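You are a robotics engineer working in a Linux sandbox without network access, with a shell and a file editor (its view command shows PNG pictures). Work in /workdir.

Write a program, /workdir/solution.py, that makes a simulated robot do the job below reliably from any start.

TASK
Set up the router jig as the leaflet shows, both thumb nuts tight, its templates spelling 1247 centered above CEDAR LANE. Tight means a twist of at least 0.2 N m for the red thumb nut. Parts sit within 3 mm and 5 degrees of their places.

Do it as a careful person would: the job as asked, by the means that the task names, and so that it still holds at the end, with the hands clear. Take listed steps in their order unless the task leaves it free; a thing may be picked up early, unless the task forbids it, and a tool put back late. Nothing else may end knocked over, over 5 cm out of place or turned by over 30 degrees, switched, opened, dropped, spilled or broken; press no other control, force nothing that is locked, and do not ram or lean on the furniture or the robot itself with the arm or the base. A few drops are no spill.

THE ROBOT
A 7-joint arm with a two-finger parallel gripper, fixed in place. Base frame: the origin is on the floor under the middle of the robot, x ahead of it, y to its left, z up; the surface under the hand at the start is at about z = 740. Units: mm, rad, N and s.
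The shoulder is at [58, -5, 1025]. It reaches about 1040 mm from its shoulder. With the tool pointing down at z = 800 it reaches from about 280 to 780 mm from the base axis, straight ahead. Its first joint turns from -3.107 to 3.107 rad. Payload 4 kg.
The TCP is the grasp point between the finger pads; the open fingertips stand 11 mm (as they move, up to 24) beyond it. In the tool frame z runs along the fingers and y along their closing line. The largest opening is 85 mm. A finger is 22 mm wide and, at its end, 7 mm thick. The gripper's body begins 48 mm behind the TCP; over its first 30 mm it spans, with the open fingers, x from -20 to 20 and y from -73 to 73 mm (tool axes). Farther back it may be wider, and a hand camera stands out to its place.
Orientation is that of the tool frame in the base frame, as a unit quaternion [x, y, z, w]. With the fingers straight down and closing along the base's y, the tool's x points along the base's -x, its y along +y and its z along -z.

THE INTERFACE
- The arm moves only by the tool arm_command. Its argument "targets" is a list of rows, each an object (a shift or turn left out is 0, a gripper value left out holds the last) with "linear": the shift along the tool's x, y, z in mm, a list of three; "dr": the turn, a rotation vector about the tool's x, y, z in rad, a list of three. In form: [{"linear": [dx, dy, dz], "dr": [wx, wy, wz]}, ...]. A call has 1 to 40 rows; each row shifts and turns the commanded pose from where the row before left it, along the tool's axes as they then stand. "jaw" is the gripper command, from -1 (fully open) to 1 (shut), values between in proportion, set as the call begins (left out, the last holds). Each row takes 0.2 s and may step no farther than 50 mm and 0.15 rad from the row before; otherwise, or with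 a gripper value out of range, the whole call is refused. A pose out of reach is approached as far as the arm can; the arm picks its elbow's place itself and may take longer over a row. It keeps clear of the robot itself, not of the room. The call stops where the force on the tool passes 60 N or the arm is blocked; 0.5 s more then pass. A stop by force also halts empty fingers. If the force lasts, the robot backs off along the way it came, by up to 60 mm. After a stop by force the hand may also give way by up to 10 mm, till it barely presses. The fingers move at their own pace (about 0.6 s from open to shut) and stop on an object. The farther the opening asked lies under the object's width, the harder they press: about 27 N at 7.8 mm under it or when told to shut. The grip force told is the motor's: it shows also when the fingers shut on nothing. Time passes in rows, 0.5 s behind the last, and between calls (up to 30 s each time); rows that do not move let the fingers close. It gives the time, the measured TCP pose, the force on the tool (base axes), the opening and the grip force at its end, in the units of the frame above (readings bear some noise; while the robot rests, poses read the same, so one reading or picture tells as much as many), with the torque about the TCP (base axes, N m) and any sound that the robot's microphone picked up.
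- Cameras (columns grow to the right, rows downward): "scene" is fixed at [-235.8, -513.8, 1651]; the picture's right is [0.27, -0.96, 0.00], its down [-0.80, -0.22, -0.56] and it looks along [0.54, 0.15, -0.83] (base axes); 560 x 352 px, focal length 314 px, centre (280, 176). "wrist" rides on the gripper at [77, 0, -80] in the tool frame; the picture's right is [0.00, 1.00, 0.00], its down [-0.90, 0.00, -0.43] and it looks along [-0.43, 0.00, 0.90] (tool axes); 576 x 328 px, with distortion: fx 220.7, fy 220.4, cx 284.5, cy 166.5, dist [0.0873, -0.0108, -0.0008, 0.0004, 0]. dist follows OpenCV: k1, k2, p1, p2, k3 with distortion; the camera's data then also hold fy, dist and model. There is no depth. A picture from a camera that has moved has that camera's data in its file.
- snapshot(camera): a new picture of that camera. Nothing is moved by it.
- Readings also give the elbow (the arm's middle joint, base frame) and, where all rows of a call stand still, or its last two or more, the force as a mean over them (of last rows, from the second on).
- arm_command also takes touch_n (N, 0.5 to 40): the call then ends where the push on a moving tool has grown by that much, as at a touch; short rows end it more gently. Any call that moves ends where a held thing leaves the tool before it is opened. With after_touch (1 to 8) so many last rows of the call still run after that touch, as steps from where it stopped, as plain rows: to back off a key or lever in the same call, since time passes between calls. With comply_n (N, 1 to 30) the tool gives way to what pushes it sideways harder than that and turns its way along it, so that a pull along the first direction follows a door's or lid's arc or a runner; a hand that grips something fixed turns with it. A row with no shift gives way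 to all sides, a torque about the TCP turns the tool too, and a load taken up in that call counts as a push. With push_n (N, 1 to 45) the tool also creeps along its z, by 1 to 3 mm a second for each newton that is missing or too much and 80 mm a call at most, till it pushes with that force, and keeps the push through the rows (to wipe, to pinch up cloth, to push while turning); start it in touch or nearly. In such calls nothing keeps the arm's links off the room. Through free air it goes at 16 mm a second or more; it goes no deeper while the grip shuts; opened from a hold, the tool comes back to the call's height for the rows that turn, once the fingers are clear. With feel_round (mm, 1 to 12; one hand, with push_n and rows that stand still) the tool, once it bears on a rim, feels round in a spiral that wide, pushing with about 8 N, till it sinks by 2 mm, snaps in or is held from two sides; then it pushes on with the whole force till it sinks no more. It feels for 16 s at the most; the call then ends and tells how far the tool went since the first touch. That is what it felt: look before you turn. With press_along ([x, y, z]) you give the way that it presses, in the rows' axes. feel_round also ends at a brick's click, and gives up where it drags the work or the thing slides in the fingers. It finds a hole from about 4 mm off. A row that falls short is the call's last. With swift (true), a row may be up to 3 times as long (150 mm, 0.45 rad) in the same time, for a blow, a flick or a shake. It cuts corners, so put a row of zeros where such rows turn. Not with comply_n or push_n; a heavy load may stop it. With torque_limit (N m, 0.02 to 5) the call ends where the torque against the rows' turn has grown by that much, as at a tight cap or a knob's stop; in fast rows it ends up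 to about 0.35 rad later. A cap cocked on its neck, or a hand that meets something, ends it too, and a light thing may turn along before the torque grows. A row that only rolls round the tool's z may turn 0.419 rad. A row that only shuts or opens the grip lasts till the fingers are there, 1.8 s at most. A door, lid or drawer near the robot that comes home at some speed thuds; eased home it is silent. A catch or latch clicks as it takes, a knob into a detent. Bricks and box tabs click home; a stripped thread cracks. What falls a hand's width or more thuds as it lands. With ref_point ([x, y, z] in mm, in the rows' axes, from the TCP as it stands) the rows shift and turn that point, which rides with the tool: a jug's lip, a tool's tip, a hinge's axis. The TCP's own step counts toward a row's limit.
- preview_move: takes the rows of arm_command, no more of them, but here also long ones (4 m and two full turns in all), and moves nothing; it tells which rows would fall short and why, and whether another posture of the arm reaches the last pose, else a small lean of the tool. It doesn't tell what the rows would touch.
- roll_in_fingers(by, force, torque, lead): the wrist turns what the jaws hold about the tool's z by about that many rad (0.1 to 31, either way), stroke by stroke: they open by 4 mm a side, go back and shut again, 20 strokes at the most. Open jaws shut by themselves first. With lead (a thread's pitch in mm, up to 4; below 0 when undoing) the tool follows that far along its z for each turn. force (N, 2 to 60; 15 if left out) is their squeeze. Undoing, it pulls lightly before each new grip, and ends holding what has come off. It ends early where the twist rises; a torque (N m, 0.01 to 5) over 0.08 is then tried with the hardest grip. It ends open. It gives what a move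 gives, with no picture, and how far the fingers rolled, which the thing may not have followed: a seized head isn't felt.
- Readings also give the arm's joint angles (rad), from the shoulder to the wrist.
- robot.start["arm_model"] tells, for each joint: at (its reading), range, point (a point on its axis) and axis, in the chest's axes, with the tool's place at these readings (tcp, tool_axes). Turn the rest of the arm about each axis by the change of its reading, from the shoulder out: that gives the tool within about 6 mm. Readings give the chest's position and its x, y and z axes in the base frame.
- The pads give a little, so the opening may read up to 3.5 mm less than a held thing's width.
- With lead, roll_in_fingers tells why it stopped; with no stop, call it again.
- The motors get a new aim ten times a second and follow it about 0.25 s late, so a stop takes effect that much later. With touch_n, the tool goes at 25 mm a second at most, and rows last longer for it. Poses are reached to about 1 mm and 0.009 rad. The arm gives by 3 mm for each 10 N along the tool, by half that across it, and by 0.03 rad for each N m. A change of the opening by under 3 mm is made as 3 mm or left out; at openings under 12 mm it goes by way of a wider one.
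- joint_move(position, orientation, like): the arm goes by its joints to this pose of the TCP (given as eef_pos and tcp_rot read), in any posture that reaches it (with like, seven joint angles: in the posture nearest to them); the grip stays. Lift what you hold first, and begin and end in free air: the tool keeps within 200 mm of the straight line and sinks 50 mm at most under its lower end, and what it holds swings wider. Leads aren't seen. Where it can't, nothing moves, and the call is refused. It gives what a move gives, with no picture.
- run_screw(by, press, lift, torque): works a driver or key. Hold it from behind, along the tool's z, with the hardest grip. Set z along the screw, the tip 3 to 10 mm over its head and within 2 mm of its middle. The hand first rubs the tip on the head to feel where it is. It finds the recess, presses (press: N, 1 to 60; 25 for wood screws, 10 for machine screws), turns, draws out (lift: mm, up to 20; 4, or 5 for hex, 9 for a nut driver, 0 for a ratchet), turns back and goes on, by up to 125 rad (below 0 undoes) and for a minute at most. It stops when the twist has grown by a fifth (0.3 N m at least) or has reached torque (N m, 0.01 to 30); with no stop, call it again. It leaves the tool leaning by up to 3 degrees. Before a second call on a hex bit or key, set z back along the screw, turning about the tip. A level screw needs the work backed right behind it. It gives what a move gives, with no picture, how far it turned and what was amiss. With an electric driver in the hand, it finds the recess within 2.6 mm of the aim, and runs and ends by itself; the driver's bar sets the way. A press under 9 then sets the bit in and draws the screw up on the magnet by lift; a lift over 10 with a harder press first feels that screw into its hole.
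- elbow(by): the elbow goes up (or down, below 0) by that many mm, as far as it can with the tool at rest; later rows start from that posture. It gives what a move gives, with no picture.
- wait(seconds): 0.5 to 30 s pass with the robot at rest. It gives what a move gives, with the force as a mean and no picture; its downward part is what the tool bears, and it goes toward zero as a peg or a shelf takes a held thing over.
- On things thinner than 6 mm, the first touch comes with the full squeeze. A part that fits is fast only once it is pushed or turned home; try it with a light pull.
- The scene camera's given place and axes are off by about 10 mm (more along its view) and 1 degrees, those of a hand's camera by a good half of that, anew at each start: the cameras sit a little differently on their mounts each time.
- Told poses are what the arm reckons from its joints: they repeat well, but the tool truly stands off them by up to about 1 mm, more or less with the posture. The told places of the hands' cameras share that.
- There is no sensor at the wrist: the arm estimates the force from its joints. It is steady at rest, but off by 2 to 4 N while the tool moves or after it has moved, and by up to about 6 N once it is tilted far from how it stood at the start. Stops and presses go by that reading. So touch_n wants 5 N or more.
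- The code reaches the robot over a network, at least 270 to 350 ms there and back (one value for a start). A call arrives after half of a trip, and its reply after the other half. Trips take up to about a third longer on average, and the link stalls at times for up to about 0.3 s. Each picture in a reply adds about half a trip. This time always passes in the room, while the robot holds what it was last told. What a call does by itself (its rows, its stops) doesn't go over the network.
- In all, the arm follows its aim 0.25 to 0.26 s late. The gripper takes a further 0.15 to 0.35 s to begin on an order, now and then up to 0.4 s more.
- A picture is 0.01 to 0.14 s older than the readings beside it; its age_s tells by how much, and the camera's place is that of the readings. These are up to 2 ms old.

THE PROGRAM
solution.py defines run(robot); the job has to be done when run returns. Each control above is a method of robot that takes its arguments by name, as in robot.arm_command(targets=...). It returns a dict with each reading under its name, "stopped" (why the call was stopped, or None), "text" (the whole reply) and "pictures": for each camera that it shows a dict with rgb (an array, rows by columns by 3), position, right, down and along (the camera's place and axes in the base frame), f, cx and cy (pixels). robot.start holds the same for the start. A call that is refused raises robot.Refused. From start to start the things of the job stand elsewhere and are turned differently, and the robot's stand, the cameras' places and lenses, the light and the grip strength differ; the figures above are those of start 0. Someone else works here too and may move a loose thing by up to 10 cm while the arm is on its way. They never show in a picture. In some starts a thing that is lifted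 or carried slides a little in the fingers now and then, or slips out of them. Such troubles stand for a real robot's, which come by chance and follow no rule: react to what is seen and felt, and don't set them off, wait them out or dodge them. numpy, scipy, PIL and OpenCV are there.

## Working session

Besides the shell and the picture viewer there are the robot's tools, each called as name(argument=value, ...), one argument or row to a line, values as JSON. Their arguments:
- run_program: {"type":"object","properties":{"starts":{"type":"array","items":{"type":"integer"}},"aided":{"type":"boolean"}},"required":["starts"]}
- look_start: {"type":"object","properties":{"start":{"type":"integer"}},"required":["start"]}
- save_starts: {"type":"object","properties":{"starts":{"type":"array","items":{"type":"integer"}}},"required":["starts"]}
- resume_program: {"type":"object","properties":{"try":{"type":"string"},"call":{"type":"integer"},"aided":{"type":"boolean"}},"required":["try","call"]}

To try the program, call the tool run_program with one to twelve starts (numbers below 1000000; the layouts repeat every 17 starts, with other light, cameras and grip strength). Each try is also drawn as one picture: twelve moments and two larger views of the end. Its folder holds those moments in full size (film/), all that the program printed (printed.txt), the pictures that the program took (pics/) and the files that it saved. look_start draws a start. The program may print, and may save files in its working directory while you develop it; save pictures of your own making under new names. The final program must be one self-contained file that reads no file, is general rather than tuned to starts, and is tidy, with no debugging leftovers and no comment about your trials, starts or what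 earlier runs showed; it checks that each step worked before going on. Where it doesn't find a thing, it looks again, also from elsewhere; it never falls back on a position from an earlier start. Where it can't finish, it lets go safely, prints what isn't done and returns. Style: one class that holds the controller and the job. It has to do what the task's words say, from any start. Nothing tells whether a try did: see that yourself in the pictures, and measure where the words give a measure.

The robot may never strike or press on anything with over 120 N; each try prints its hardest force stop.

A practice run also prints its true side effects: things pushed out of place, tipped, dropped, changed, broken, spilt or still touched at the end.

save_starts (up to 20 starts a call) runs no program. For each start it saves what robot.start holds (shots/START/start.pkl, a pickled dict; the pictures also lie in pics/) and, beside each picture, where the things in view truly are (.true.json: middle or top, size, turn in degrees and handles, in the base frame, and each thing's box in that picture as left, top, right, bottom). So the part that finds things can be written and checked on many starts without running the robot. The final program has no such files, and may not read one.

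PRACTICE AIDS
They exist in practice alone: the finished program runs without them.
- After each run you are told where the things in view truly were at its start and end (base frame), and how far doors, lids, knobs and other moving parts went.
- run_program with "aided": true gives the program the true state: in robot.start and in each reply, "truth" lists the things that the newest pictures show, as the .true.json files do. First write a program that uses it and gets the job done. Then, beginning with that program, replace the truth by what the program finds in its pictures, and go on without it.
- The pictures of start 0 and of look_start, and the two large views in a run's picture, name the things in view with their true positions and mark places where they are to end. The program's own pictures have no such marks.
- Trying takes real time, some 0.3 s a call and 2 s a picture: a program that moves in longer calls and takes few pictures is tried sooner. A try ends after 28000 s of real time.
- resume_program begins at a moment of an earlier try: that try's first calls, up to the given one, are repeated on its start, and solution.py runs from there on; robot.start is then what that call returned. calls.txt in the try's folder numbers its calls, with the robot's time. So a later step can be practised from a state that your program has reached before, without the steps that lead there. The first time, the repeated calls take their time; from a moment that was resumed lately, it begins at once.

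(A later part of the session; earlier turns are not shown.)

View /workdir/v/b.png

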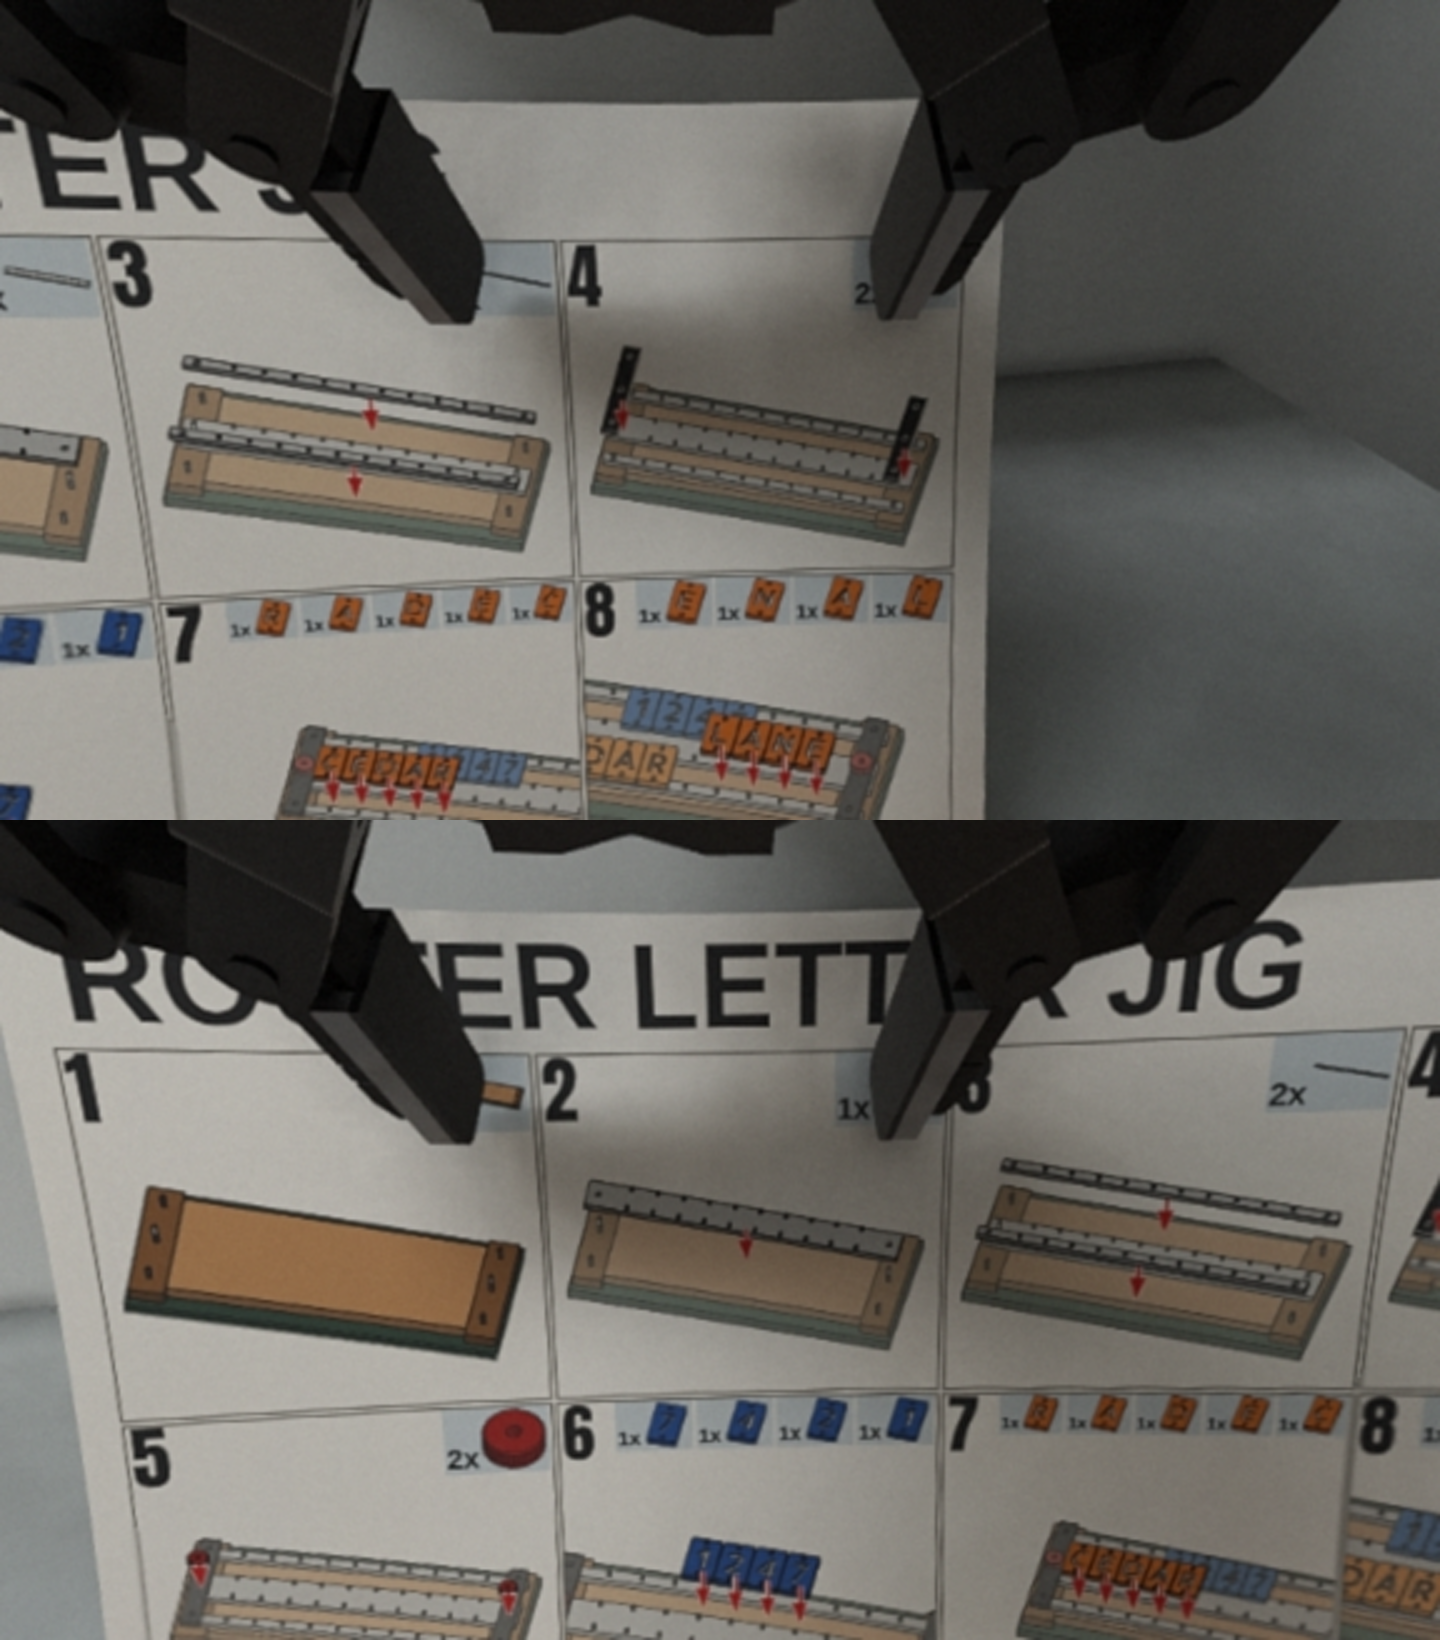

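View /workdir/v/c.png

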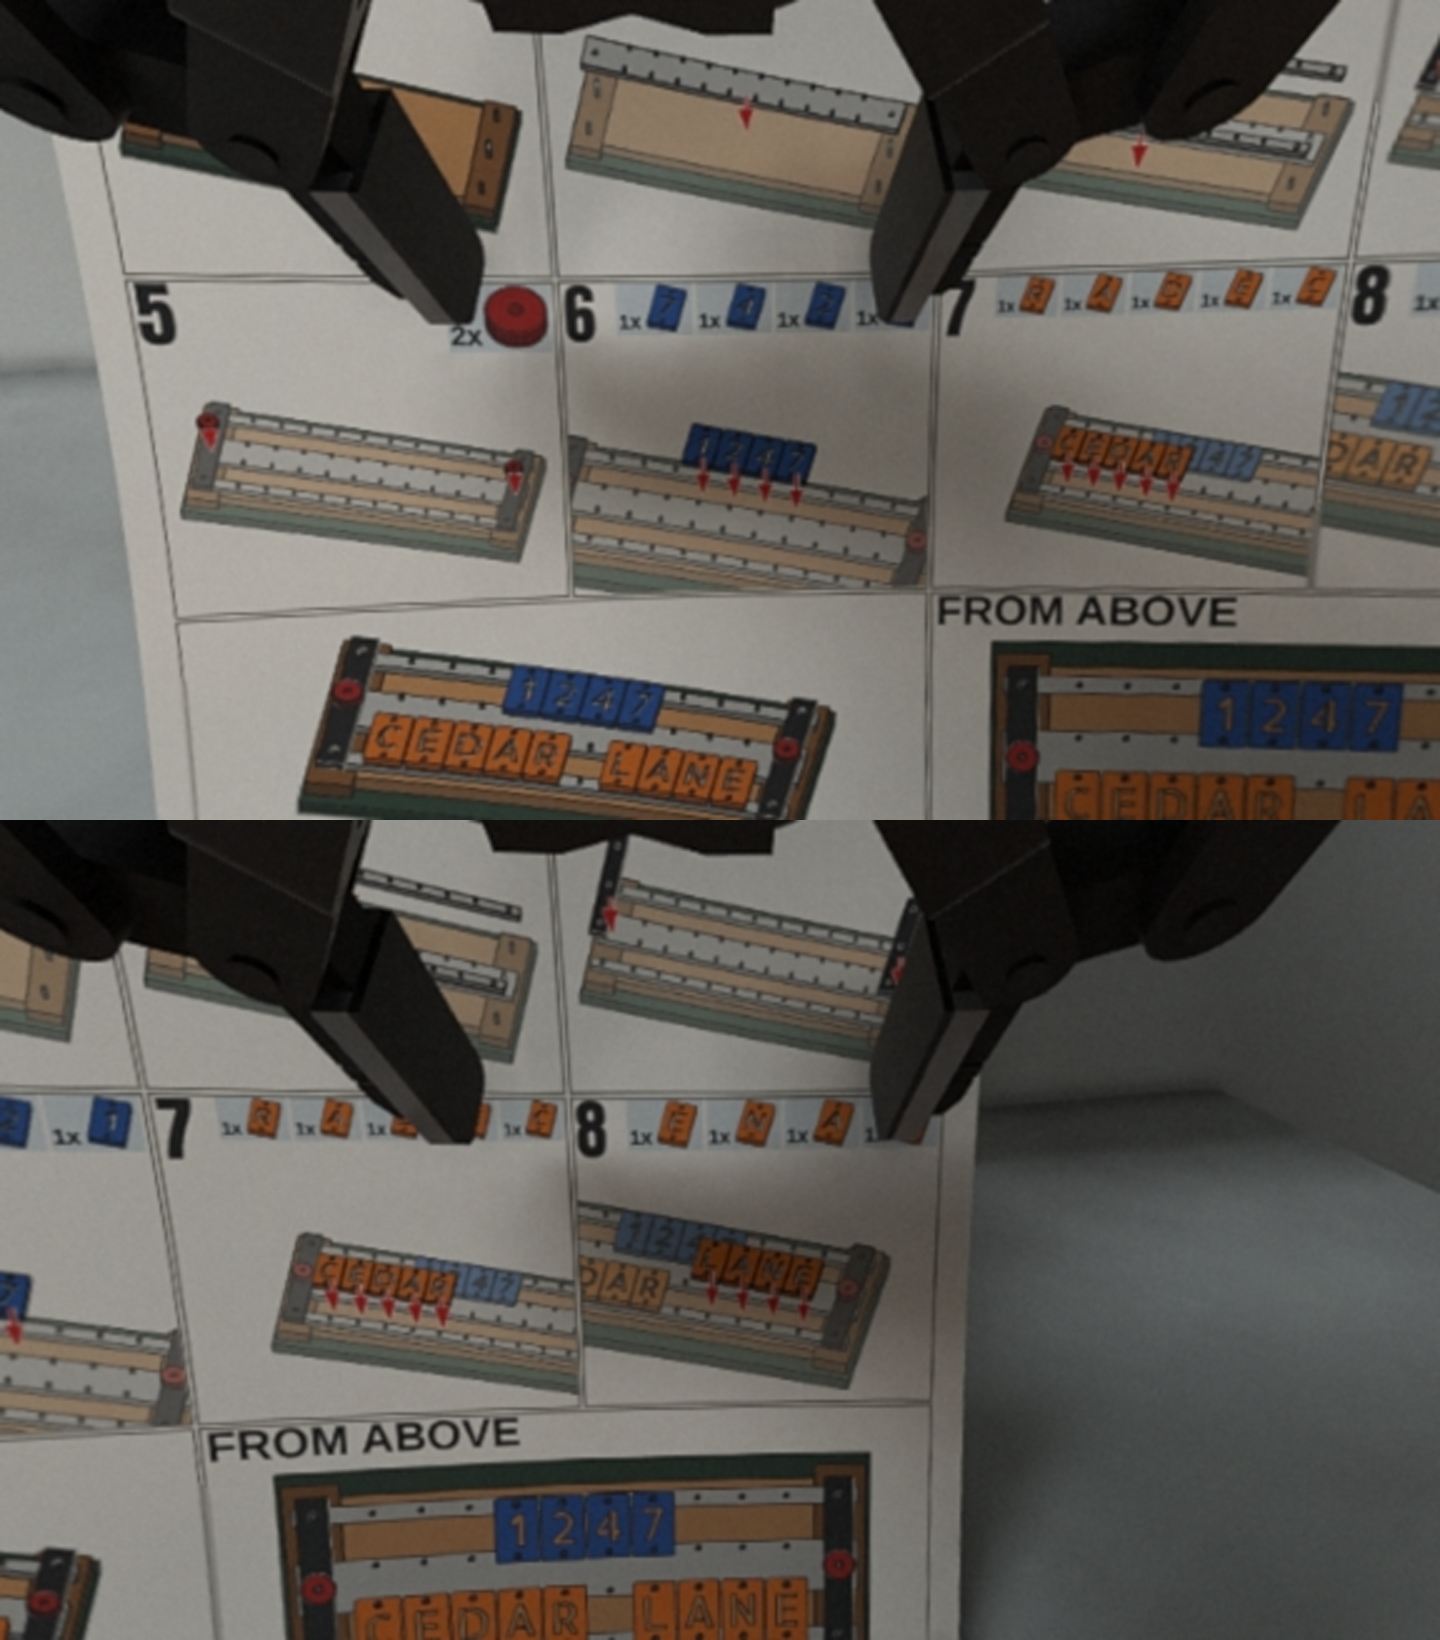

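```bash
cd /workdir; cat > dev.py <<'E'
import numpy as np, os, pickle, time
from scipy.spatial.transform import Rotation as Rot
class C:
    def __init__(s,robot):
        s.r=robot; s.last=robot.start; s.shots=[]
    def pose(s):
        return np.array(s.last['eef_pos']),Rot.from_quat(s.last['tcp_rot']).as_matrix()
    def rows(s,p1,R1,step=45,rstep=0.14):
        p0,R0=s.pose()
        rv=Rot.from_matrix(R0.T@R1).as_rotvec()
        n=int(max(1,np.ceil(np.linalg.norm(p1-p0)/step),np.ceil(np.linalg.norm(rv)/rstep)))
        out=[];R=R0
        for i in range(n):
            out.append({'linear':list(R.T@(p1-p0)/n),'dr':list(rv/n)})
            R=R@Rot.from_rotvec(rv/n).as_matrix()
        return out
    def go(s,p,R,**k):
        s.last=s.r.arm_command(targets=s.rows(np.array(p,float),R),**k)
        if s.last['stopped']: print('STOP',s.last['stopped'])
        return s.last
    def shot(s,tag=''):
        r=s.r.snapshot(camera='wrist'); p=r['pictures']['wrist']; p['tag']=tag; p['last']={k:v for k,v in s.last.items() if k!='pictures'}; p['truth']=r.get('truth')
        s.shots.append(p); pickle.dump(s.shots,open('shots.pkl','wb')); return p
def camR(along,down):
    a=np.array(along,float);a/=np.linalg.norm(a);d=np.array(down,float);d-=a*(d@a);d/=np.linalg.norm(d);r=np.cross(d,a)
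    T=np.array([[0,1,0],[-0.902,0,-0.431],[-0.431,0,0.902]]).T
    return Rot.from_matrix(np.array([r,d,a]).T@T.T).as_matrix()
def down(yaw):
    return Rot.from_euler('z',yaw,degrees=True).as_matrix()@np.diag([-1.,1,-1])
E
cat > solution.py <<'E'
import sys; sys.path.insert(0,'/workdir')
from dev import *
def run(robot):
    c=C(robot)
    def look(x,y,z,yaw=0,tilt=0):
        Rz=Rot.from_euler('z',yaw,degrees=True).as_matrix()
        R=camR(Rz@[np.sin(np.radians(tilt)),0,-np.cos(np.radians(tilt))],Rz@[1,0,0])
        r=c.go(np.array([x,y,z])-R@[77,0,-80],R); print(np.round(np.array([x,y,z])-R@[77,0,-80],1),r['eef_pos'],r['joint angles'],r['text'].split('\n')[9])
        c.shot()
    look(420,-280,1000)
    look(420,-280,900)
    look(490,-270,900)
    look(490,-127,950)
    look(400,-127,930,0,25)
    look(400,-127,950,0,45)
    look(310,-127,910)
    look(250,-100,900,0,25)
    look(310,78,910)
    look(400,78,1050)
    look(310,283,910)
    look(490,283,950)
    look(400,283,930,0,25)
    look(400,430,1000)
    look(340,430,900)
    look(480,470,900)
    look(440,480,880,0,25)
E
```

```text
(no output)
```

run_program(
  starts=[1],
  aided=true,
)

```text
start 1: the program ran to its end; ended at 38 s after 34 calls; force stops 0; side effects: none; picture: runs/004_start1/film.png
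truly, at the start (base frame, mm): router jig bed middle [483.0, 78.0, 775.0], turned -90.0 degrees; narrow pin rail middle [258.0, 82.0, 764.0], turned -90.0 degrees; wide pin rail middle [309.0, 83.0, 764.0], turned -90.0 degrees; narrow pin rail middle [360.0, 83.0, 764.0], turned -90.0 degrees; clamp bar middle [554.0, 541.0, 752.0], turned -177.0 degrees; clamp bar middle [546.0, -288.0, 753.0], turned 178.0 degrees; number one template middle [390.0, 433.0, 753.0], turned -90.0 degrees; number two template middle [406.0, -222.0, 753.0], turned 97.0 degrees; number four template middle [308.0, 373.0, 753.0], turned -90.0 degrees; number seven template middle [504.0, -293.0, 753.0], turned -4.0 degrees; letter c template middle [299.0, -243.0, 753.0], turned -158.0 degrees; letter e template middle [289.0, 537.0, 751.0], turned -66.0 degrees; letter d template middle [475.0, -225.0, 753.0], turned -92.0 degrees; letter a template middle [473.0, 373.0, 753.0], turned -90.0 degrees; letter r template middle [381.0, -347.0, 753.0], turned -57.0 degrees; letter l template middle [308.0, 433.0, 753.0], turned -90.0 degrees
truly, at the end (base frame, mm): router jig bed middle [483.0, 78.0, 775.0], turned -90.0 degrees; narrow pin rail middle [258.0, 82.0, 764.0], turned -90.0 degrees; wide pin rail middle [309.0, 83.0, 764.0], turned -90.0 degrees; narrow pin rail middle [360.0, 83.0, 764.0], turned -90.0 degrees; clamp bar middle [554.0, 541.0, 752.0], turned -177.0 degrees; clamp bar middle [546.0, -288.0, 753.0], turned 178.0 degrees; number one template middle [390.0, 433.0, 753.0], turned -90.0 degrees; number two template middle [406.0, -222.0, 753.0], turned 97.0 degrees; number four template middle [308.0, 373.0, 753.0], turned -90.0 degrees; number seven template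 middle [504.0, -293.0, 753.0], turned -4.0 degrees; letter c template middle [299.0, -243.0, 753.0], turned -158.0 degrees; letter e template middle [289.0, 537.0, 751.0], turned -66.0 degrees; letter d template middle [475.0, -225.0, 753.0], turned -92.0 degrees; letter a template middle [473.0, 373.0, 753.0], turned -90.0 degrees; letter r template middle [381.0, -347.0, 753.0], turned -57.0 degrees; letter l template middle [308.0, 433.0, 753.0], turned -90.0 degrees
 0.927, 0.087, 1.152, 0.031, 1.497, -2.918] joints allow a turn about the tool's z of: [0.698, -6.283]
[ 476.2 -127.   849.3] [476.8, -127.0, 849.5] [-0.215, 0.545, 0.119, 1.827, -0.086, 0.78, -2.766] joints allow a turn about the tool's z of: [1.222, -6.283]
[ 499.3 -127.   900.2] [499.3, -127.2, 900.0] [-0.372, 0.351, -0.007, 2.028, -0.265, 0.468, -2.557] joints allow a turn about the tool's z of: [1.396, -6.283]
[ 345.  -127.   804.6] [345.2, -127.2, 804.8] [-0.159, 0.691, 0.199, 1.894, 0.026, 0.984, -2.824] joints allow a turn about the tool's z of: [1.571, -6.283]
[ 326.2 -100.   819.3] [326.4, -100.2, 818.9] [-0.265, 0.384, 0.12, 2.335, -0.094, 0.438, -2.677] joints allow a turn about the tool's z of: [1.571, -6.283]
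[345.   78.  804.6] [344.4, 78.4, 806.2] [0.457, 0.695, 0.4, 1.936, -0.335, 1.037, -2.985] joints allow a turn about the tool's z of: [1.047, -6.283]
[435.   78.  944.6] [436.0, 76.6, 944.8] [0.532, 0.656, 0.66, 1.482, -0.34, 1.585, -2.957] joints allow a turn about the tool's z of: [0.698, -6.283]
[345.  283.  804.6] [344.6, 283.5, 804.7] [1.126, 0.974, 0.935, 1.66, -0.855, 1.449, -3.033] joints allow a turn about the tool's z of: [0.175, -6.283]
[525.  283.  844.6] [519.1, 282.8, 843.0] [0.855, 1.333, 1.436, 0.934, -1.265, 2.047, -3.061] out of reach, approached as far as the arm can: row 5 (row 5: joint 6, 7 at its end (1 is at the shoulder); short by 7.0 mm and 0.0 rad)
[476.2 283.  849.3] [475.8, 283.7, 849.0] [1.295, 1.218, 1.588, 1.613, -1.22, 1.585, -2.822] joints allow a turn about the tool's z of: [0.175, -6.283]
[435.  430.  894.6] [453.7, 359.7, 873.4] [1.201, 1.361, 1.752, 1.239, -1.41, 2.047, -3.056] out of reach, approached as far as the arm can: row 3 (row 3: joint 6, 7 at its end (1 is at the shoulder); short by 36.0 mm and 0.105 rad)
[375.  430.  794.6] [446.8, 364.0, 866.6] [1.213, 1.368, 1.74, 1.25, -1.414, 2.044, -3.061] out of reach, approached as far as the arm can: row 1 (row 1: joint 6, 7 at its end (1 is at the shoulder); short by 33.0 mm and 0.052 rad)
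[515.  470.  794.6] [447.7, 364.6, 864.2] [1.208, 1.37, 1.731, 1.246, -1.419, 2.044, -3.061] out of reach, approached as far as the arm can: row 1 (row 1: joint 6, 7 at its end (1 is at the shoulder); short by 34.0 mm and 0.052 rad)
[516.2 480.  799.3] [448.8, 366.0, 863.3] [1.208, 1.379, 1.745, 1.246, -1.435, 2.049, -3.054] out of reach, approached as far as the arm can: row 1 (row 1: joint 6, 7 at its end (1 is at the shoulder); short by 35.0 mm and 0.052 rad)
```

```bash
cd /workdir; cat > show.py <<'E'
import pickle,cv2,numpy as np,sys
def sheet(ims,cols,out):
    h=max(i.shape[0] for i in ims);w=max(i.shape[1] for i in ims)
    ims=[cv2.copyMakeBorder(i,0,h-i.shape[0],0,w-i.shape[1],0) for i in ims]
    while len(ims)%cols: ims.append(ims[0]*0)
    cv2.imwrite(out,np.vstack([np.hstack(ims[i:i+cols]) for i in range(0,len(ims),cols)]))
if __name__=='__main__':
    S=pickle.load(open(sys.argv[1]+'/shots.pkl','rb')); sc=float(sys.argv[2]); cols=int(sys.argv[3])
    ims=[]
    for i in map(int,sys.argv[4:]):
        im=cv2.resize(S[i]['rgb'][:,:,::-1],None,fx=sc,fy=sc,interpolation=cv2.INTER_CUBIC); cv2.putText(im,str(i)+' '+str(S[i].get('tag','')),(5,22),0,0.7,(0,255,255),2); ims.append(im)
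    sheet(ims,cols,'v/a.png')
E
python3 show.py runs/004_start1 1.6 2 1 2 3 4 5 6 7 8
```

```text
(no output)
```

View /workdir/v/a.png

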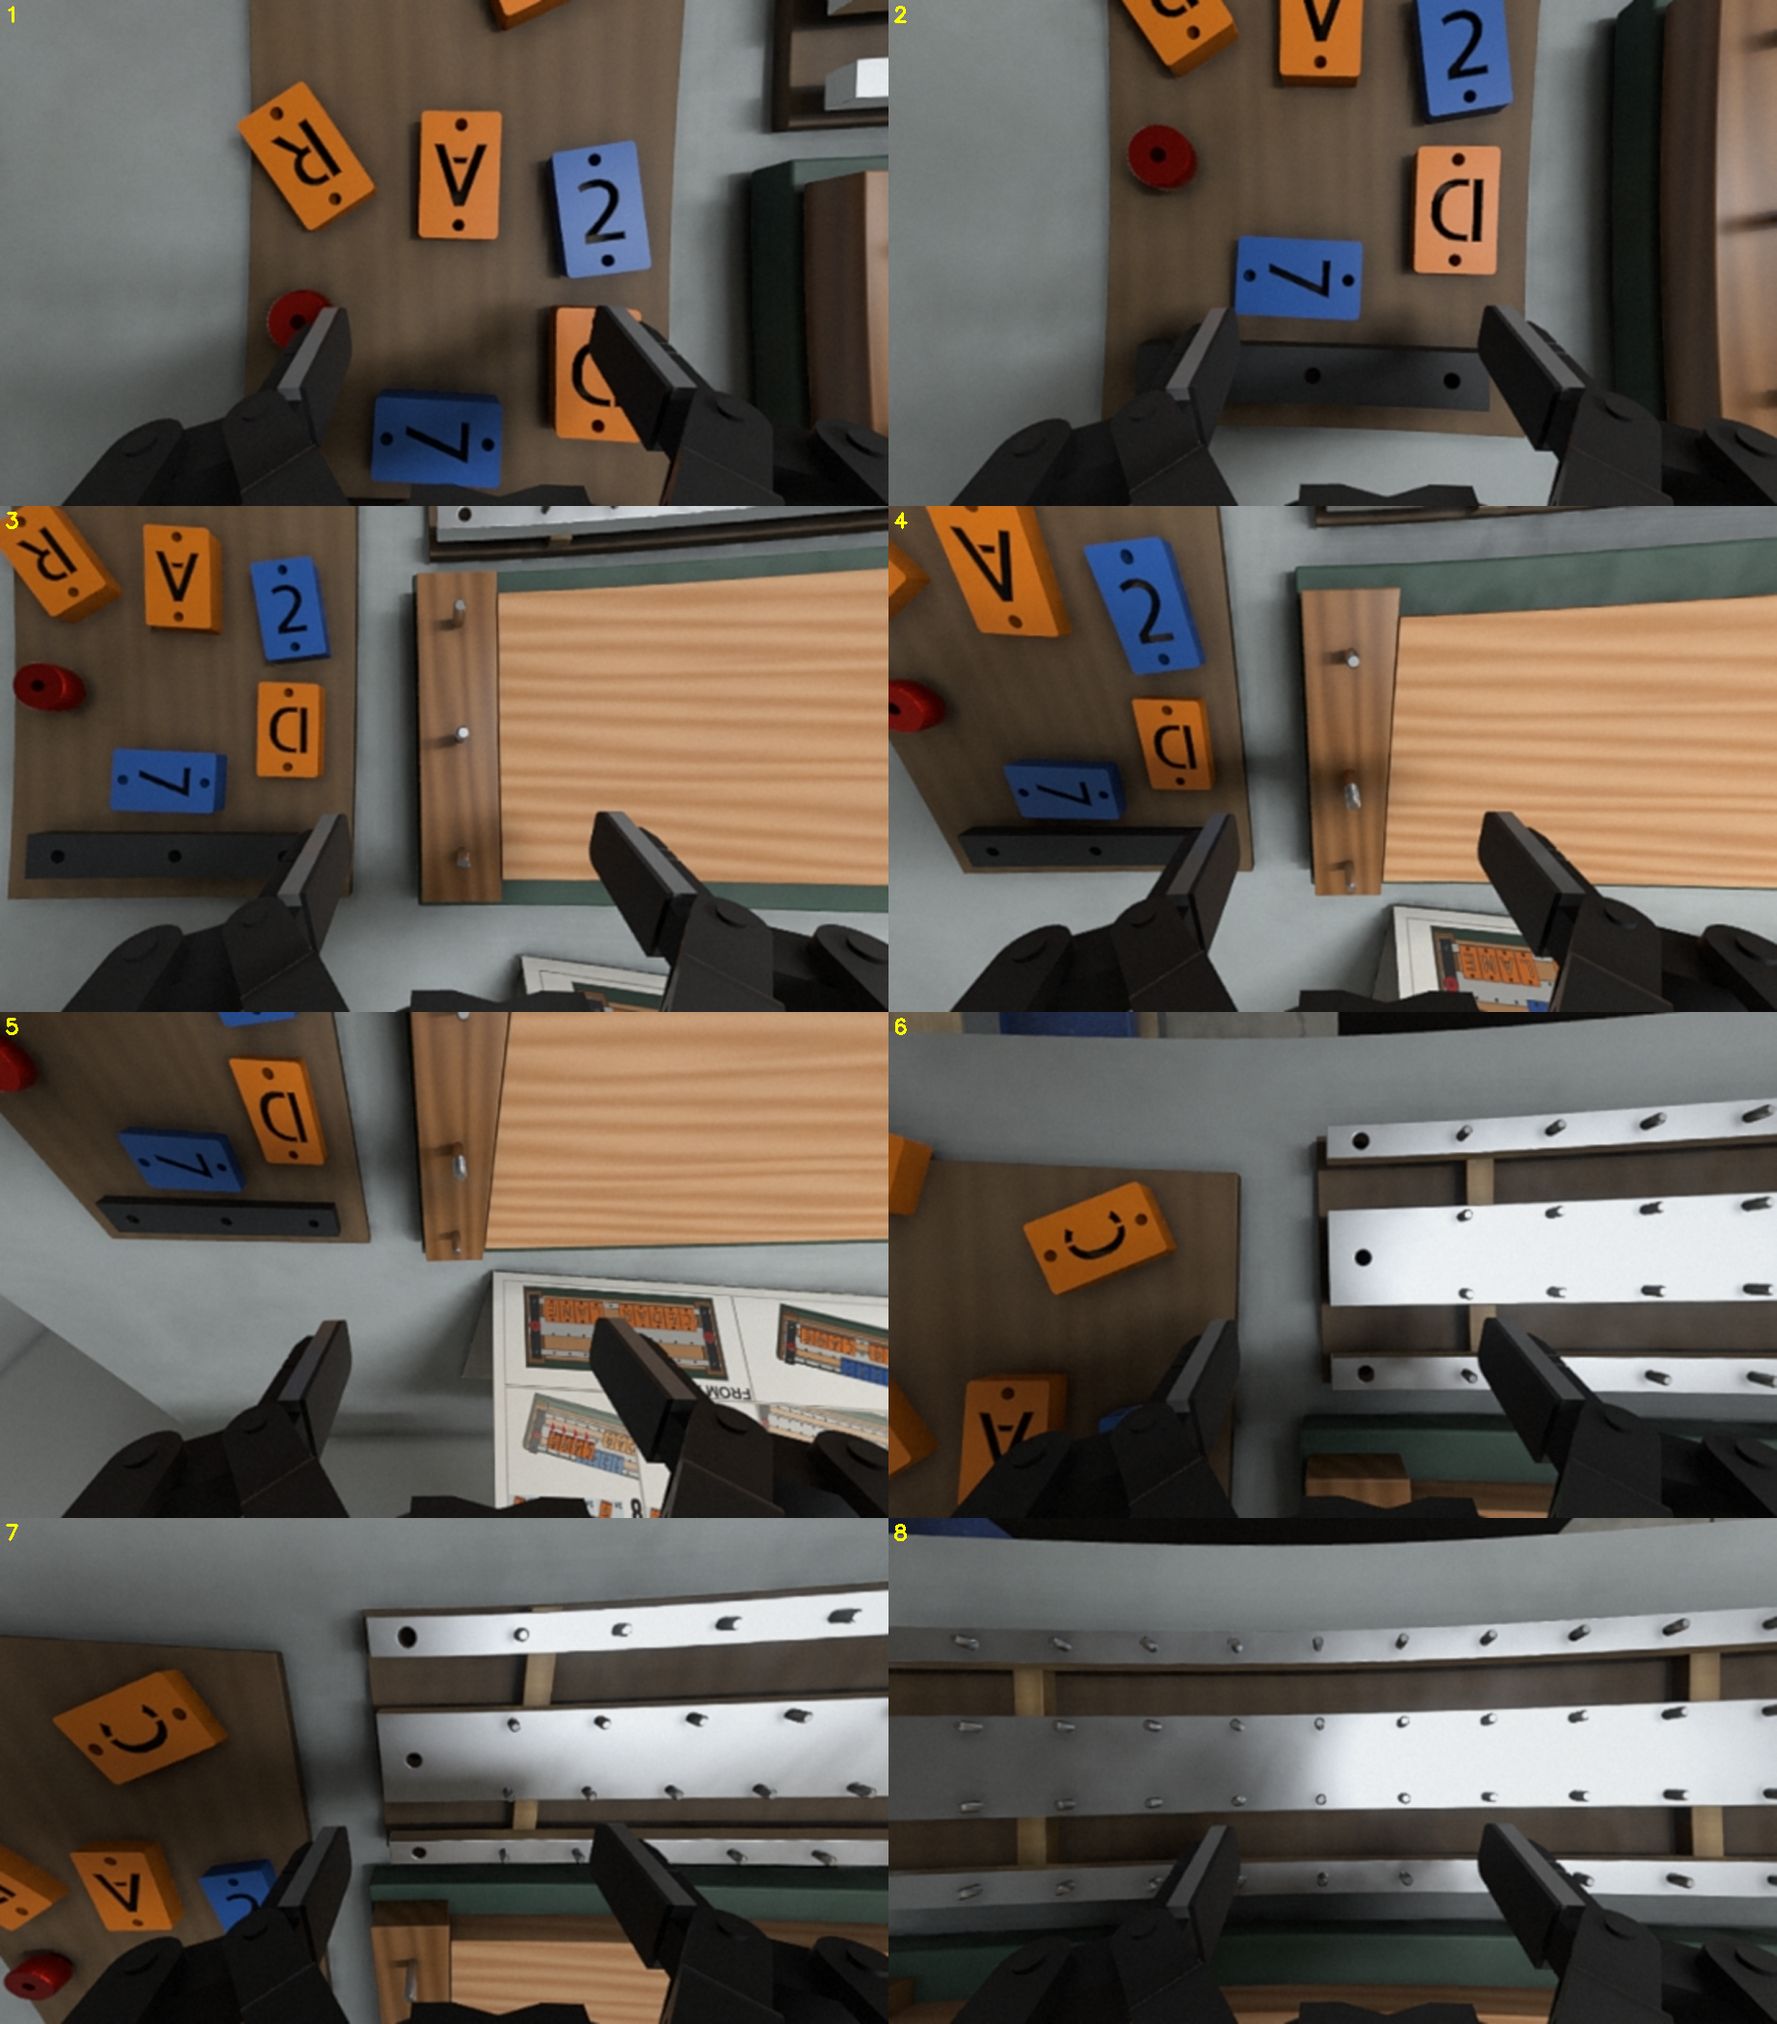

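```bash
cd /workdir; cat >> dev.py <<'E'
def rot(v): return Rot.from_rotvec(v).as_matrix()
def fk(m,q,base=np.array([0,0,1024.8])):
    R=np.eye(3);t=np.zeros(3);ax=[];pt=[]
    for a,p,d in zip(np.array(m['axis']),np.array(m['point']),np.array(q)-m['at']):
        ax.append(R@a);pt.append(R@p+t+base)
        E=rot(a/np.linalg.norm(a)*d); t=t+R@(p-E@p); R=R@E
    P=R@m['tcp']+t+base
    ax=np.array(ax);pt=np.array(pt)
    return P,R@np.array(m['tool_axes']).T,np.vstack([np.cross(ax,P-pt).T,ax.T])
def ik(m,p,R):
    az=np.arctan2(p[1],p[0]-60); yaw=np.arctan2(R[1,0],R[0,0])
    q=np.array([az,0.6,0,1.5,0,1.0,(yaw-az+np.pi)%(2*np.pi)-np.pi])
    W=np.array([1,1,1,300,300,300.])
    for i in range(40):
        P,Q,J=fk(m,q); e=np.r_[p-P,Rot.from_matrix(R@Q.T).as_rotvec()]*W
        J=np.delete(J*W[:,None],2,1)
        d=np.linalg.solve(J.T@J+25*np.eye(6),J.T@e); d*=min(1,0.5/max(1e-9,abs(d).max())); q+=np.insert(d,2,0)
        if abs(d).max()<1e-4: break
    q[6]=(q[6]+np.pi)%(2*np.pi)-np.pi
    rg=np.array(m['range'])
    return q,min((q-rg[:,0]).min(),(rg[:,1]-q).min())
def jm(s,p,R):
    q,mg=ik(s.r.start['arm_model'],np.array(p,float),R)
    if mg<0.02: print('no ik',np.round(q,2)); return None
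    s.last=s.r.joint_move(position=list(map(float,p)),orientation=list(Rot.from_matrix(R).as_quat()),like=list(q))
    s.q=q
    return s.last
C.jm=jm
E
python3 -c "
from dev import *
m=pickle.load(open('shots/1/start.pkl','rb'))['arm_model']
print(fk(m,[1.126, 0.974, 0.935, 1.66, -0.855, 1.449, -3.033])[:2])
for y in (0,90,180,270): print(ik(m,np.array([483,78,800.]),down(y)))
print(ik(m,np.array([258,82,765.]),down(90)))
print(ik(m,np.array([309,82,765.]),down(90)))
"
cat > solution.py <<'E'
import sys; sys.path.insert(0,'/workdir')
from dev import *
def run(robot):
    c=C(robot)
    rng=np.random.default_rng(0)
    def look(x,y,z0,d,yaw=0,tilt=0):
        Rz=Rot.from_euler('z',yaw,degrees=True).as_matrix()
        al=Rz@[np.sin(np.radians(tilt)),0,-np.cos(np.radians(tilt))]
        R=camR(al,Rz@[1,0,0]); p=np.array([x,y,z0])-al*d-R@[77,0,-80]
        t0=c.last['time_s']
        try: r=c.jm(p,R)
        except robot.Refused as e: print('refused',e); return
        if r is None: return
        print(len(c.shots),np.round(np.array(r['eef_pos'])-p,1),np.round(Rot.from_matrix(c.pose()[1]@R.T).as_rotvec(),3),np.round(np.array(r['joint angles'])-c.q,2),round(r['time_s']-t0,1),r['stopped'])
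        c.shot('%d %d'%(yaw,tilt))
    for x,y in [(400,-280),(400,430)]:
        for yaw in (30,90,150,210,270):
            for d,tilt in ((260,0),(170,10),(200,30)):
                look(x+rng.uniform(-40,40),y+rng.uniform(-20,20),758,d,yaw+(20 if y>0 else 0)+(30 if y>0 else -30),tilt)
    for y in (283,-127):
        for yaw in (270,180,90):
            look(483,y,785,170,yaw,0); look(483,y,785,170,yaw,35)
            look(309,y,765,150,yaw,0)
    look(420,78,780,300,180,0)
    look(420,78,780,300,180,25)
E
```

```text
(array([343.60425937, 283.54794075, 804.69510445]), array([[-9.00026000e-01,  4.37012928e-03, -4.35815461e-01],
       [ 3.95359938e-03,  9.99990970e-01,  1.86271190e-03],
       [ 4.35819468e-01, -4.67480370e-05, -9.00034163e-01]]))
(array([ 1.79260302e-01,  6.28245597e-01,  0.00000000e+00,  1.89272285e+00,
       -1.94625627e-05,  6.20606393e-01,  2.96233489e+00]), np.float64(0.09199511175840414))
(array([ 1.79236761e-01,  6.28327074e-01,  0.00000000e+00,  1.89253126e+00,
       -1.91131858e-05,  6.20716541e-01, -1.75003082e+00]), np.float64(0.6381987388997983))
(array([ 1.79366784e-01,  6.28342090e-01,  0.00000000e+00,  1.89249595e+00,
       -1.90498520e-05,  6.20736637e-01, -1.79364566e-01]), np.float64(0.6382340484326714))
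(array([ 1.79390341e-01,  6.28260614e-01,  0.00000000e+00,  1.89268754e+00,
       -1.93991935e-05,  6.20626491e-01,  1.39140847e+00]), np.float64(0.6380424614917468))
(array([ 3.86338058e-01,  5.25078516e-01,  0.00000000e+00,  2.60557533e+00,
       -5.70208737e-05,  1.09210407e-02, -1.95714833e+00]), np.float64(-0.07484533479404964))
(array([ 3.12990743e-01,  5.40622015e-01,  0.00000000e+00,  2.45524917e+00,
       -3.60219390e-05,  1.45703711e-01, -1.88381125e+00]), np.float64(0.0754808330029797))
```

run_program(
  starts=[1],
  aided=true,
)

```text
start 1: the program ran to its end; ended at 235 s after 98 calls; force stops 0; side effects: none; picture: runs/005_start1/film.png
truly, at the start (base frame, mm): router jig bed middle [483.0, 78.0, 775.0], turned -90.0 degrees; narrow pin rail middle [258.0, 82.0, 764.0], turned -90.0 degrees; wide pin rail middle [309.0, 83.0, 764.0], turned -90.0 degrees; narrow pin rail middle [360.0, 83.0, 764.0], turned -90.0 degrees; clamp bar middle [554.0, 541.0, 752.0], turned -177.0 degrees; clamp bar middle [546.0, -288.0, 753.0], turned 178.0 degrees; number one template middle [390.0, 433.0, 753.0], turned -90.0 degrees; number two template middle [406.0, -222.0, 753.0], turned 97.0 degrees; number four template middle [308.0, 373.0, 753.0], turned -90.0 degrees; number seven template middle [504.0, -293.0, 753.0], turned -4.0 degrees; letter c template middle [299.0, -243.0, 753.0], turned -158.0 degrees; letter e template middle [289.0, 537.0, 751.0], turned -66.0 degrees; letter d template middle [475.0, -225.0, 753.0], turned -92.0 degrees; letter a template middle [473.0, 373.0, 753.0], turned -90.0 degrees; letter r template middle [381.0, -347.0, 753.0], turned -57.0 degrees; letter l template middle [308.0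, 433.0, 753.0], turned -90.0 degrees
truly, at the end (base frame, mm): router jig bed middle [483.0, 78.0, 775.0], turned -90.0 degrees; narrow pin rail middle [258.0, 82.0, 764.0], turned -90.0 degrees; wide pin rail middle [309.0, 83.0, 764.0], turned -90.0 degrees; narrow pin rail middle [360.0, 83.0, 764.0], turned -90.0 degrees; clamp bar middle [554.0, 541.0, 752.0], turned -177.0 degrees; clamp bar middle [546.0, -288.0, 753.0], turned 178.0 degrees; number one template middle [390.0, 433.0, 753.0], turned -90.0 degrees; number two template middle [406.0, -222.0, 753.0], turned 97.0 degrees; number four template middle [308.0, 373.0, 753.0], turned -90.0 degrees; number seven template middle [504.0, -293.0, 753.0], turned -4.0 degrees; letter c template middle [299.0, -243.0, 753.0], turned -158.0 degrees; letter e template middle [289.0, 537.0, 751.0], turned -66.0 degrees; letter d template middle [475.0, -225.0, 753.0], turned -92.0 degrees; letter a template middle [473.0, 373.0, 753.0], turned -90.0 degrees; letter r template middle [381.0, -347.0, 753.0], turned -57.0 degrees; letter l template middle [308.0, 433.0, 753.0], turned -90.0 degrees
.01 -0.01] 2.3 None
23 [ 0.3  0.2 -0.2] [-0.002 -0.001  0.001] [-0.    0.   -0.   -0.    0.01  0.   -0.  ] 3.3 None
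24 [-0.3 -0.3 -0. ] [-0.003  0.003  0.002] [-0.03  0.   -0.04 -0.    0.03 -0.   -0.03] 6.3 None
25 [ 0.1  0.1 -0.6] [-0.001  0.001  0.003] [-0.02  0.   -0.02 -0.    0.03 -0.   -0.02] 2.3 None
26 [-0.2  0.4 -0.1] [ 0.004 -0.002 -0.001] [ 0.   -0.    0.01  0.01 -0.01 -0.01  0.  ] 3.3 None
27 [ 0.2  0.1 -0.1] [-0.001  0.001  0.001] [-0.01  0.   -0.02 -0.    0.01 -0.   -0.01] 6.1 None
28 [ 0.5  0.4 -0.1] [ 0.001 -0.    -0.002] [ 0.01 -0.    0.02  0.   -0.02  0.    0.02] 2.2 None
29 [-0.4 -0.2  0.3] [ 0.003  0.    -0.002] [ 0.02 -0.    0.04  0.   -0.03 -0.    0.02] 3.1 None
30 [ 0.3 -0.5  0.1] [ 0.001  0.002 -0.001] [-0.03  0.   -0.04 -0.    0.03 -0.01 -0.02] 3.8 None
31 [ 0.1 -0.3 -0.6] [-0.002  0.     0.   ] [-0.  0. -0.  0.  0. -0. -0.] 4.6 None
32 [ 0.4 -0.3 -0.2] [ 0.005 -0.     0.001] [-0.04  0.   -0.04 -0.    0.   -0.01  0.01] 6.7 None
33 [-0.5  0.  -0.4] [ 0.003 -0.     0.007] [ 0.02 -0.    0.04  0.   -0.03 -0.02  0.03] 13.5 None
34 [ 0.5 -0.4  0. ] [0.    0.001 0.   ] [-0.  0. -0. -0.  0.  0. -0.] 4.8 None
35 [-0.4 -0.2 -0.4] [ 0.002 -0.     0.002] [ 0.01 -0.    0.01  0.    0.01 -0.01 -0.01] 7.3 None
36 [-0.2 -0.3 -0.5] [ 0.001  0.002 -0.003] [ 0.01  0.    0.03  0.   -0.02 -0.    0.01] 4.8 None
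37 [0.3 0.1 0.1] [-0.002  0.001  0.002] [ 0.01  0.    0.02 -0.   -0.01  0.01  0.01] 3.5 None
38 [ 0.1 -0.1 -0.1] [0.002 0.002 0.001] [ 0.01 -0.    0.01  0.   -0.01 -0.    0.01] 4.0 None
39 [-0.2 -0.1  0.7] [ 0.001 -0.004 -0.002] [-0. -0. -0.  0. -0. -0.  0.] 16.5 None
40 [-0.1 -0.2 -0.2] [ 0.001  0.005 -0.005] [ 0.02  0.    0.02 -0.   -0.02  0.01  0.01] 4.0 None
41 [-0.7 -0.   0.1] [-0.004  0.002  0.003] [-0.02 -0.   -0.04  0.    0.03 -0.01 -0.03] 5.0 None
42 [-0.1  0.1  0.2] [-0.001 -0.002  0.004] [-0. -0.  0.  0.  0.  0.  0.] 4.8 None
43 [-0.2 -0.5 -0.3] [ 0.002 -0.003 -0.   ] [ 0.01 -0.    0.01  0.01 -0.01 -0.01  0.01] 6.4 None
no ik [-1.01  0.46  0.    2.8  -2.32  0.52 -2.93]
44 [-0.1  0.5 -0.1] [-0.001  0.002  0.004] [ 0.03 -0.    0.04  0.   -0.03 -0.01  0.03] 8.3 None
45 [ 0.  -0.4  0. ] [ 0.003  0.002 -0.001] [ 0.    0.    0.01 -0.   -0.01  0.01  0.01] 4.7 None
46 [-0.3 -0.2  0.3] [ 0.001  0.002 -0.003] [ 0.03 -0.    0.05 -0.   -0.03 -0.02  0.04] 6.6 None
47 [0.4 0.  0.2] [-0.002 -0.002 -0.002] [-0.01 -0.   -0.01 -0.    0.01  0.   -0.01] 7.7 None
48 [ 0.1 -0.2  0.1] [-0.002  0.001 -0.002] [-0.01 -0.   -0.01 -0.    0.01  0.   -0.01] 3.3 None
```

```bash
cd /workdir; cat > an.py <<'E'
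import pickle,cv2,numpy as np
from scipy.spatial.transform import Rotation as Rot
from scipy.optimize import least_squares
from scipy.ndimage import map_coordinates
from show import sheet
def axes(p):
    u,_,vt=np.linalg.svd(np.array([p['right'],p['down'],p['along']]).T); return u@vt
def proj(p,X,R=None,o=None):
    R=axes(p) if R is None else R; o=p['position'] if o is None else o
    c=(X-o)@R; x=c[...,0]/c[...,2];y=c[...,1]/c[...,2]; k1,k2,p1,p2,k3=p['dist']; r=x*x+y*y; g=1+k1*r+k2*r*r
    return np.stack([p['f']*(x*g+2*p1*x*y+p2*(r+2*x*x))+p['cx'],p['fy']*(y*g+p1*(r+2*y*y)+2*p2*x*y)+p['cy']],-1)
def ortho(p,c,ex,ey,w,h,res,R=None,o=None):
    u,v=np.meshgrid((np.arange(int(w*res))+.5)/res-w/2,h/2-(np.arange(int(h*res))+.5)/res)
    X=np.array(c)+u[...,None]*np.array(ex)+v[...,None]*np.array(ey)
    m=proj(p,X,R,o).astype(np.float32)
    return cv2.remap(p['rgb'],m[...,0],m[...,1],cv2.INTER_CUBIC)
def samp(im,uv): return map_coordinates(im,[uv[...,1],uv[...,0]],order=3,mode='nearest',prefilter=False)
E
cat > cal1.py <<'E'
from an import *
from scipy.ndimage import spline_filter
S=pickle.load(open('runs/005_start1/shots.pkl','rb'))
T=[(390,433,-90),(406,-222,97),(308,373,-90),(504,-293,-4),(299,-243,-158),(475,-225,-92),(473,373,-90),(381,-347,-57),(308,433,-90),(390,-282,-92),(390,493,-90),(390,373,-90),(473,433,-90)]
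H=[]
for x,y,a in T:
    a=np.radians(a); e=np.array([-np.sin(a),np.cos(a),0])
    H+=[np.array([x,y,758.])+e*21.5,np.array([x,y,758.])-e*21.5]
H=np.array(H)
def cam(p,x):
    R=axes(p); return R@Rot.from_rotvec(x[:3]).as_matrix(),p['position']+R@x[3:6]
def measure(H,x,search):
    obs=[]
    for i,p in enumerate(S):
        R,o=cam(p,x); g=p['rgb'].max(2).astype(float); gs=spline_filter(g)
        for j,h in enumerate(H):
            if ((h-o)@R)[2]<60 or np.linalg.norm(h-o)>330 or (o-h)[2]/np.linalg.norm(h-o)<0.65: continue
            uv=proj(p,h,R,o)
            if not(10<uv[0]<566 and 10<uv[1]<318): continue
            c=h.copy()
            if search:
                im=ortho(p,h,[1,0,0],[0,1,0],24,24,2,R,o).max(2).astype(np.float32)
                yy,xx=np.mgrid[-9:10,-9:10]/2; k=(np.hypot(xx,yy)>2.7).astype(np.float32)
                r=cv2.matchTemplate(im,k,cv2.TM_CCOEFF_NORMED); _,mx,_,l=cv2.minMaxLoc(r)
                if mx<0.8: continue
                c+=[(l[0]+9.5)/2-12,12-(l[1]+9.5)/2,0]
            th=np.arange(32)*np.pi/16; d=np.stack([np.cos(th),np.sin(th),0*th],-1); rr=np.arange(1,4.6,0.1)
            for it in range(3):
                pr=samp(gs,proj(p,c+d[:,None]*rr[None,:,None],R,o))
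                lo=pr[:,:3].mean(1,keepdims=True);hi=pr[:,-3:].mean(1,keepdims=True)
                lo=np.median(lo)
                rad=rr[-1]+0.05-np.clip((pr-lo)/np.maximum(hi-lo,1),0,1).sum(1)*0.1
                A=np.c_[d[:,:2],np.ones(32)]; s=np.linalg.lstsq(A,rad,rcond=None)[0]; c[:2]+=s[:2]
            if np.std(rad-A@s)<0.12 and hi.min()-lo>30 and 2.2<s[2]<3.2 and np.linalg.norm(c-h)<(10 if search else 2): obs.append((i,j,*proj(p,c,R,o),s[2]))
    return np.array(obs)
def ba(obs,H,x,model=None,nm=0,prior=1,fixz=False):
    I=obs[:,0].astype(int);J=obs[:,1].astype(int)
    def f(v):
        P=v[6+nm:].reshape(-1,3); r=np.zeros((len(obs),2))
        for i in set(I):
            R,o=cam(S[i],v)
            if model: R,o=model(i,R,o,v[6:6+nm])
            r[I==i]=proj(S[i],P[J[I==i]],R,o)-obs[I==i,2:4]
        return np.r_[r.ravel(),(P-H).ravel()*1e-3,v[6:6+nm]*prior]
    s=least_squares(f,np.r_[x[:6],np.zeros(nm),H.ravel()],loss='soft_l1',f_scale=0.3,x_scale='jac',max_nfev=30)
    r=s.fun[:2*len(obs)].reshape(-1,2); print('n',len(obs),'med',np.median(np.linalg.norm(r,axis=1)).round(3),'rms',np.sqrt((r**2).sum(1).mean()).round(3),np.degrees(s.x[:3]).round(3),s.x[3:6].round(2))
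    return s.x[:6+nm],s.x[6+nm:].reshape(-1,3),r
if __name__=='__main__':
    x=np.zeros(6)
    obs=measure(H,x,True); x,H1,r=ba(obs,H,x)
    obs=measure(H1,x,False); x,H1,r=ba(obs,H1,x)
    print('rad',np.median(obs[:,4]))
    for k in range(13): print(((H1[2*k]+H1[2*k+1])/2-(H[2*k]+H[2*k+1])/2).round(2),np.linalg.norm(H1[2*k]-H1[2*k+1]).round(2))
    pickle.dump((obs,H1,x),open('cal1.pkl','wb'))
    for i in sorted(set(obs[:,0])): m=obs[:,0]==i; print(int(i),S[int(i)]['tag'],m.sum(),r[m].mean(0).round(2),r[m].std(0).round(2),end=' | ')
E
time python3 cal1.py
```

```text
n 39 med 0.617 rms 2.523 [-0.201 -0.707  0.385] [-5.32  0.91 -0.65]
n 54 med 0.128 rms 0.197 [ 0.282 -0.619  0.938] [-8.99  6.17 -6.54]
rad 2.4442483807168367
[-0.11  0.34  0.2 ] 42.79
[0.5  0.41 1.64] 41.95
[-0.33  0.35  0.95] 43.01
[-0.8  -2.47 -8.65] 52.33
[0.28 0.21 0.79] 43.11
[0.21 0.07 0.55] 43.27
[-0.14  0.46  0.8 ] 42.97
[ 0.19 -0.01  0.31] 42.71
[-0.12  0.1   0.52] 43.26
[ 0.  0. -0.] 43.0
[-0. -0.  0.] 43.0
[-0.37  0.32  1.02] 42.92
[-0.2   0.61  1.23] 42.86
3 60 0 3 [0.07 0.18] [0.05 0.05] | 4 60 10 3 [-0.   -0.08] [0.07 0.03] | 5 60 30 3 [-0.04 -0.02] [0.1  0.03] | 11 180 30 1 [ 0. -0.] [0. 0.] | 12 240 0 2 [ 0.58 -0.23] [0.05 0.03] | 13 240 10 2 [0.22 0.18] [0.12 0.09] | 14 240 30 2 [-0.21  0.01] [0.03 0.01] | 15 80 0 5 [0.02 0.07] [0.04 0.04] | 16 80 10 4 [ 0.08 -0.1 ] [0.05 0.03] | 17 80 30 4 [-0.14  0.03] [0.04 0.03] | 21 200 0 2 [-0.07  0.05] [0.02 0.04] | 22 200 10 4 [-0.12  0.03] [0.04 0.07] | 23 200 30 5 [ 0.13 -0.04] [0.11 0.06] | 30 270 0 1 [ 0.09 -0.05] [0. 0.] | 31 270 35 1 [-0.09 -0.05] [0. 0.] | 32 270 0 3 [-0.03 -0.  ] [0.03 0.01] | 33 180 0 1 [0.32 0.17] [0. 0.] | 35 180 0 1 [-0.09 -0.05] [0. 0.] | 43 180 35 2 [-0.17  0.04] [0.1  0.03] | 44 90 0 3 [ 0.08 -0.01] [0.12 0.01]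 | 45 90 35 1 [-0.15 -0.02] [0. 0.] | 46 90 0 1 [-0.01 -0.04] [0. 0.] | 
real	0m4.587s
user	0m7.531s
sys	0m0.123s
```

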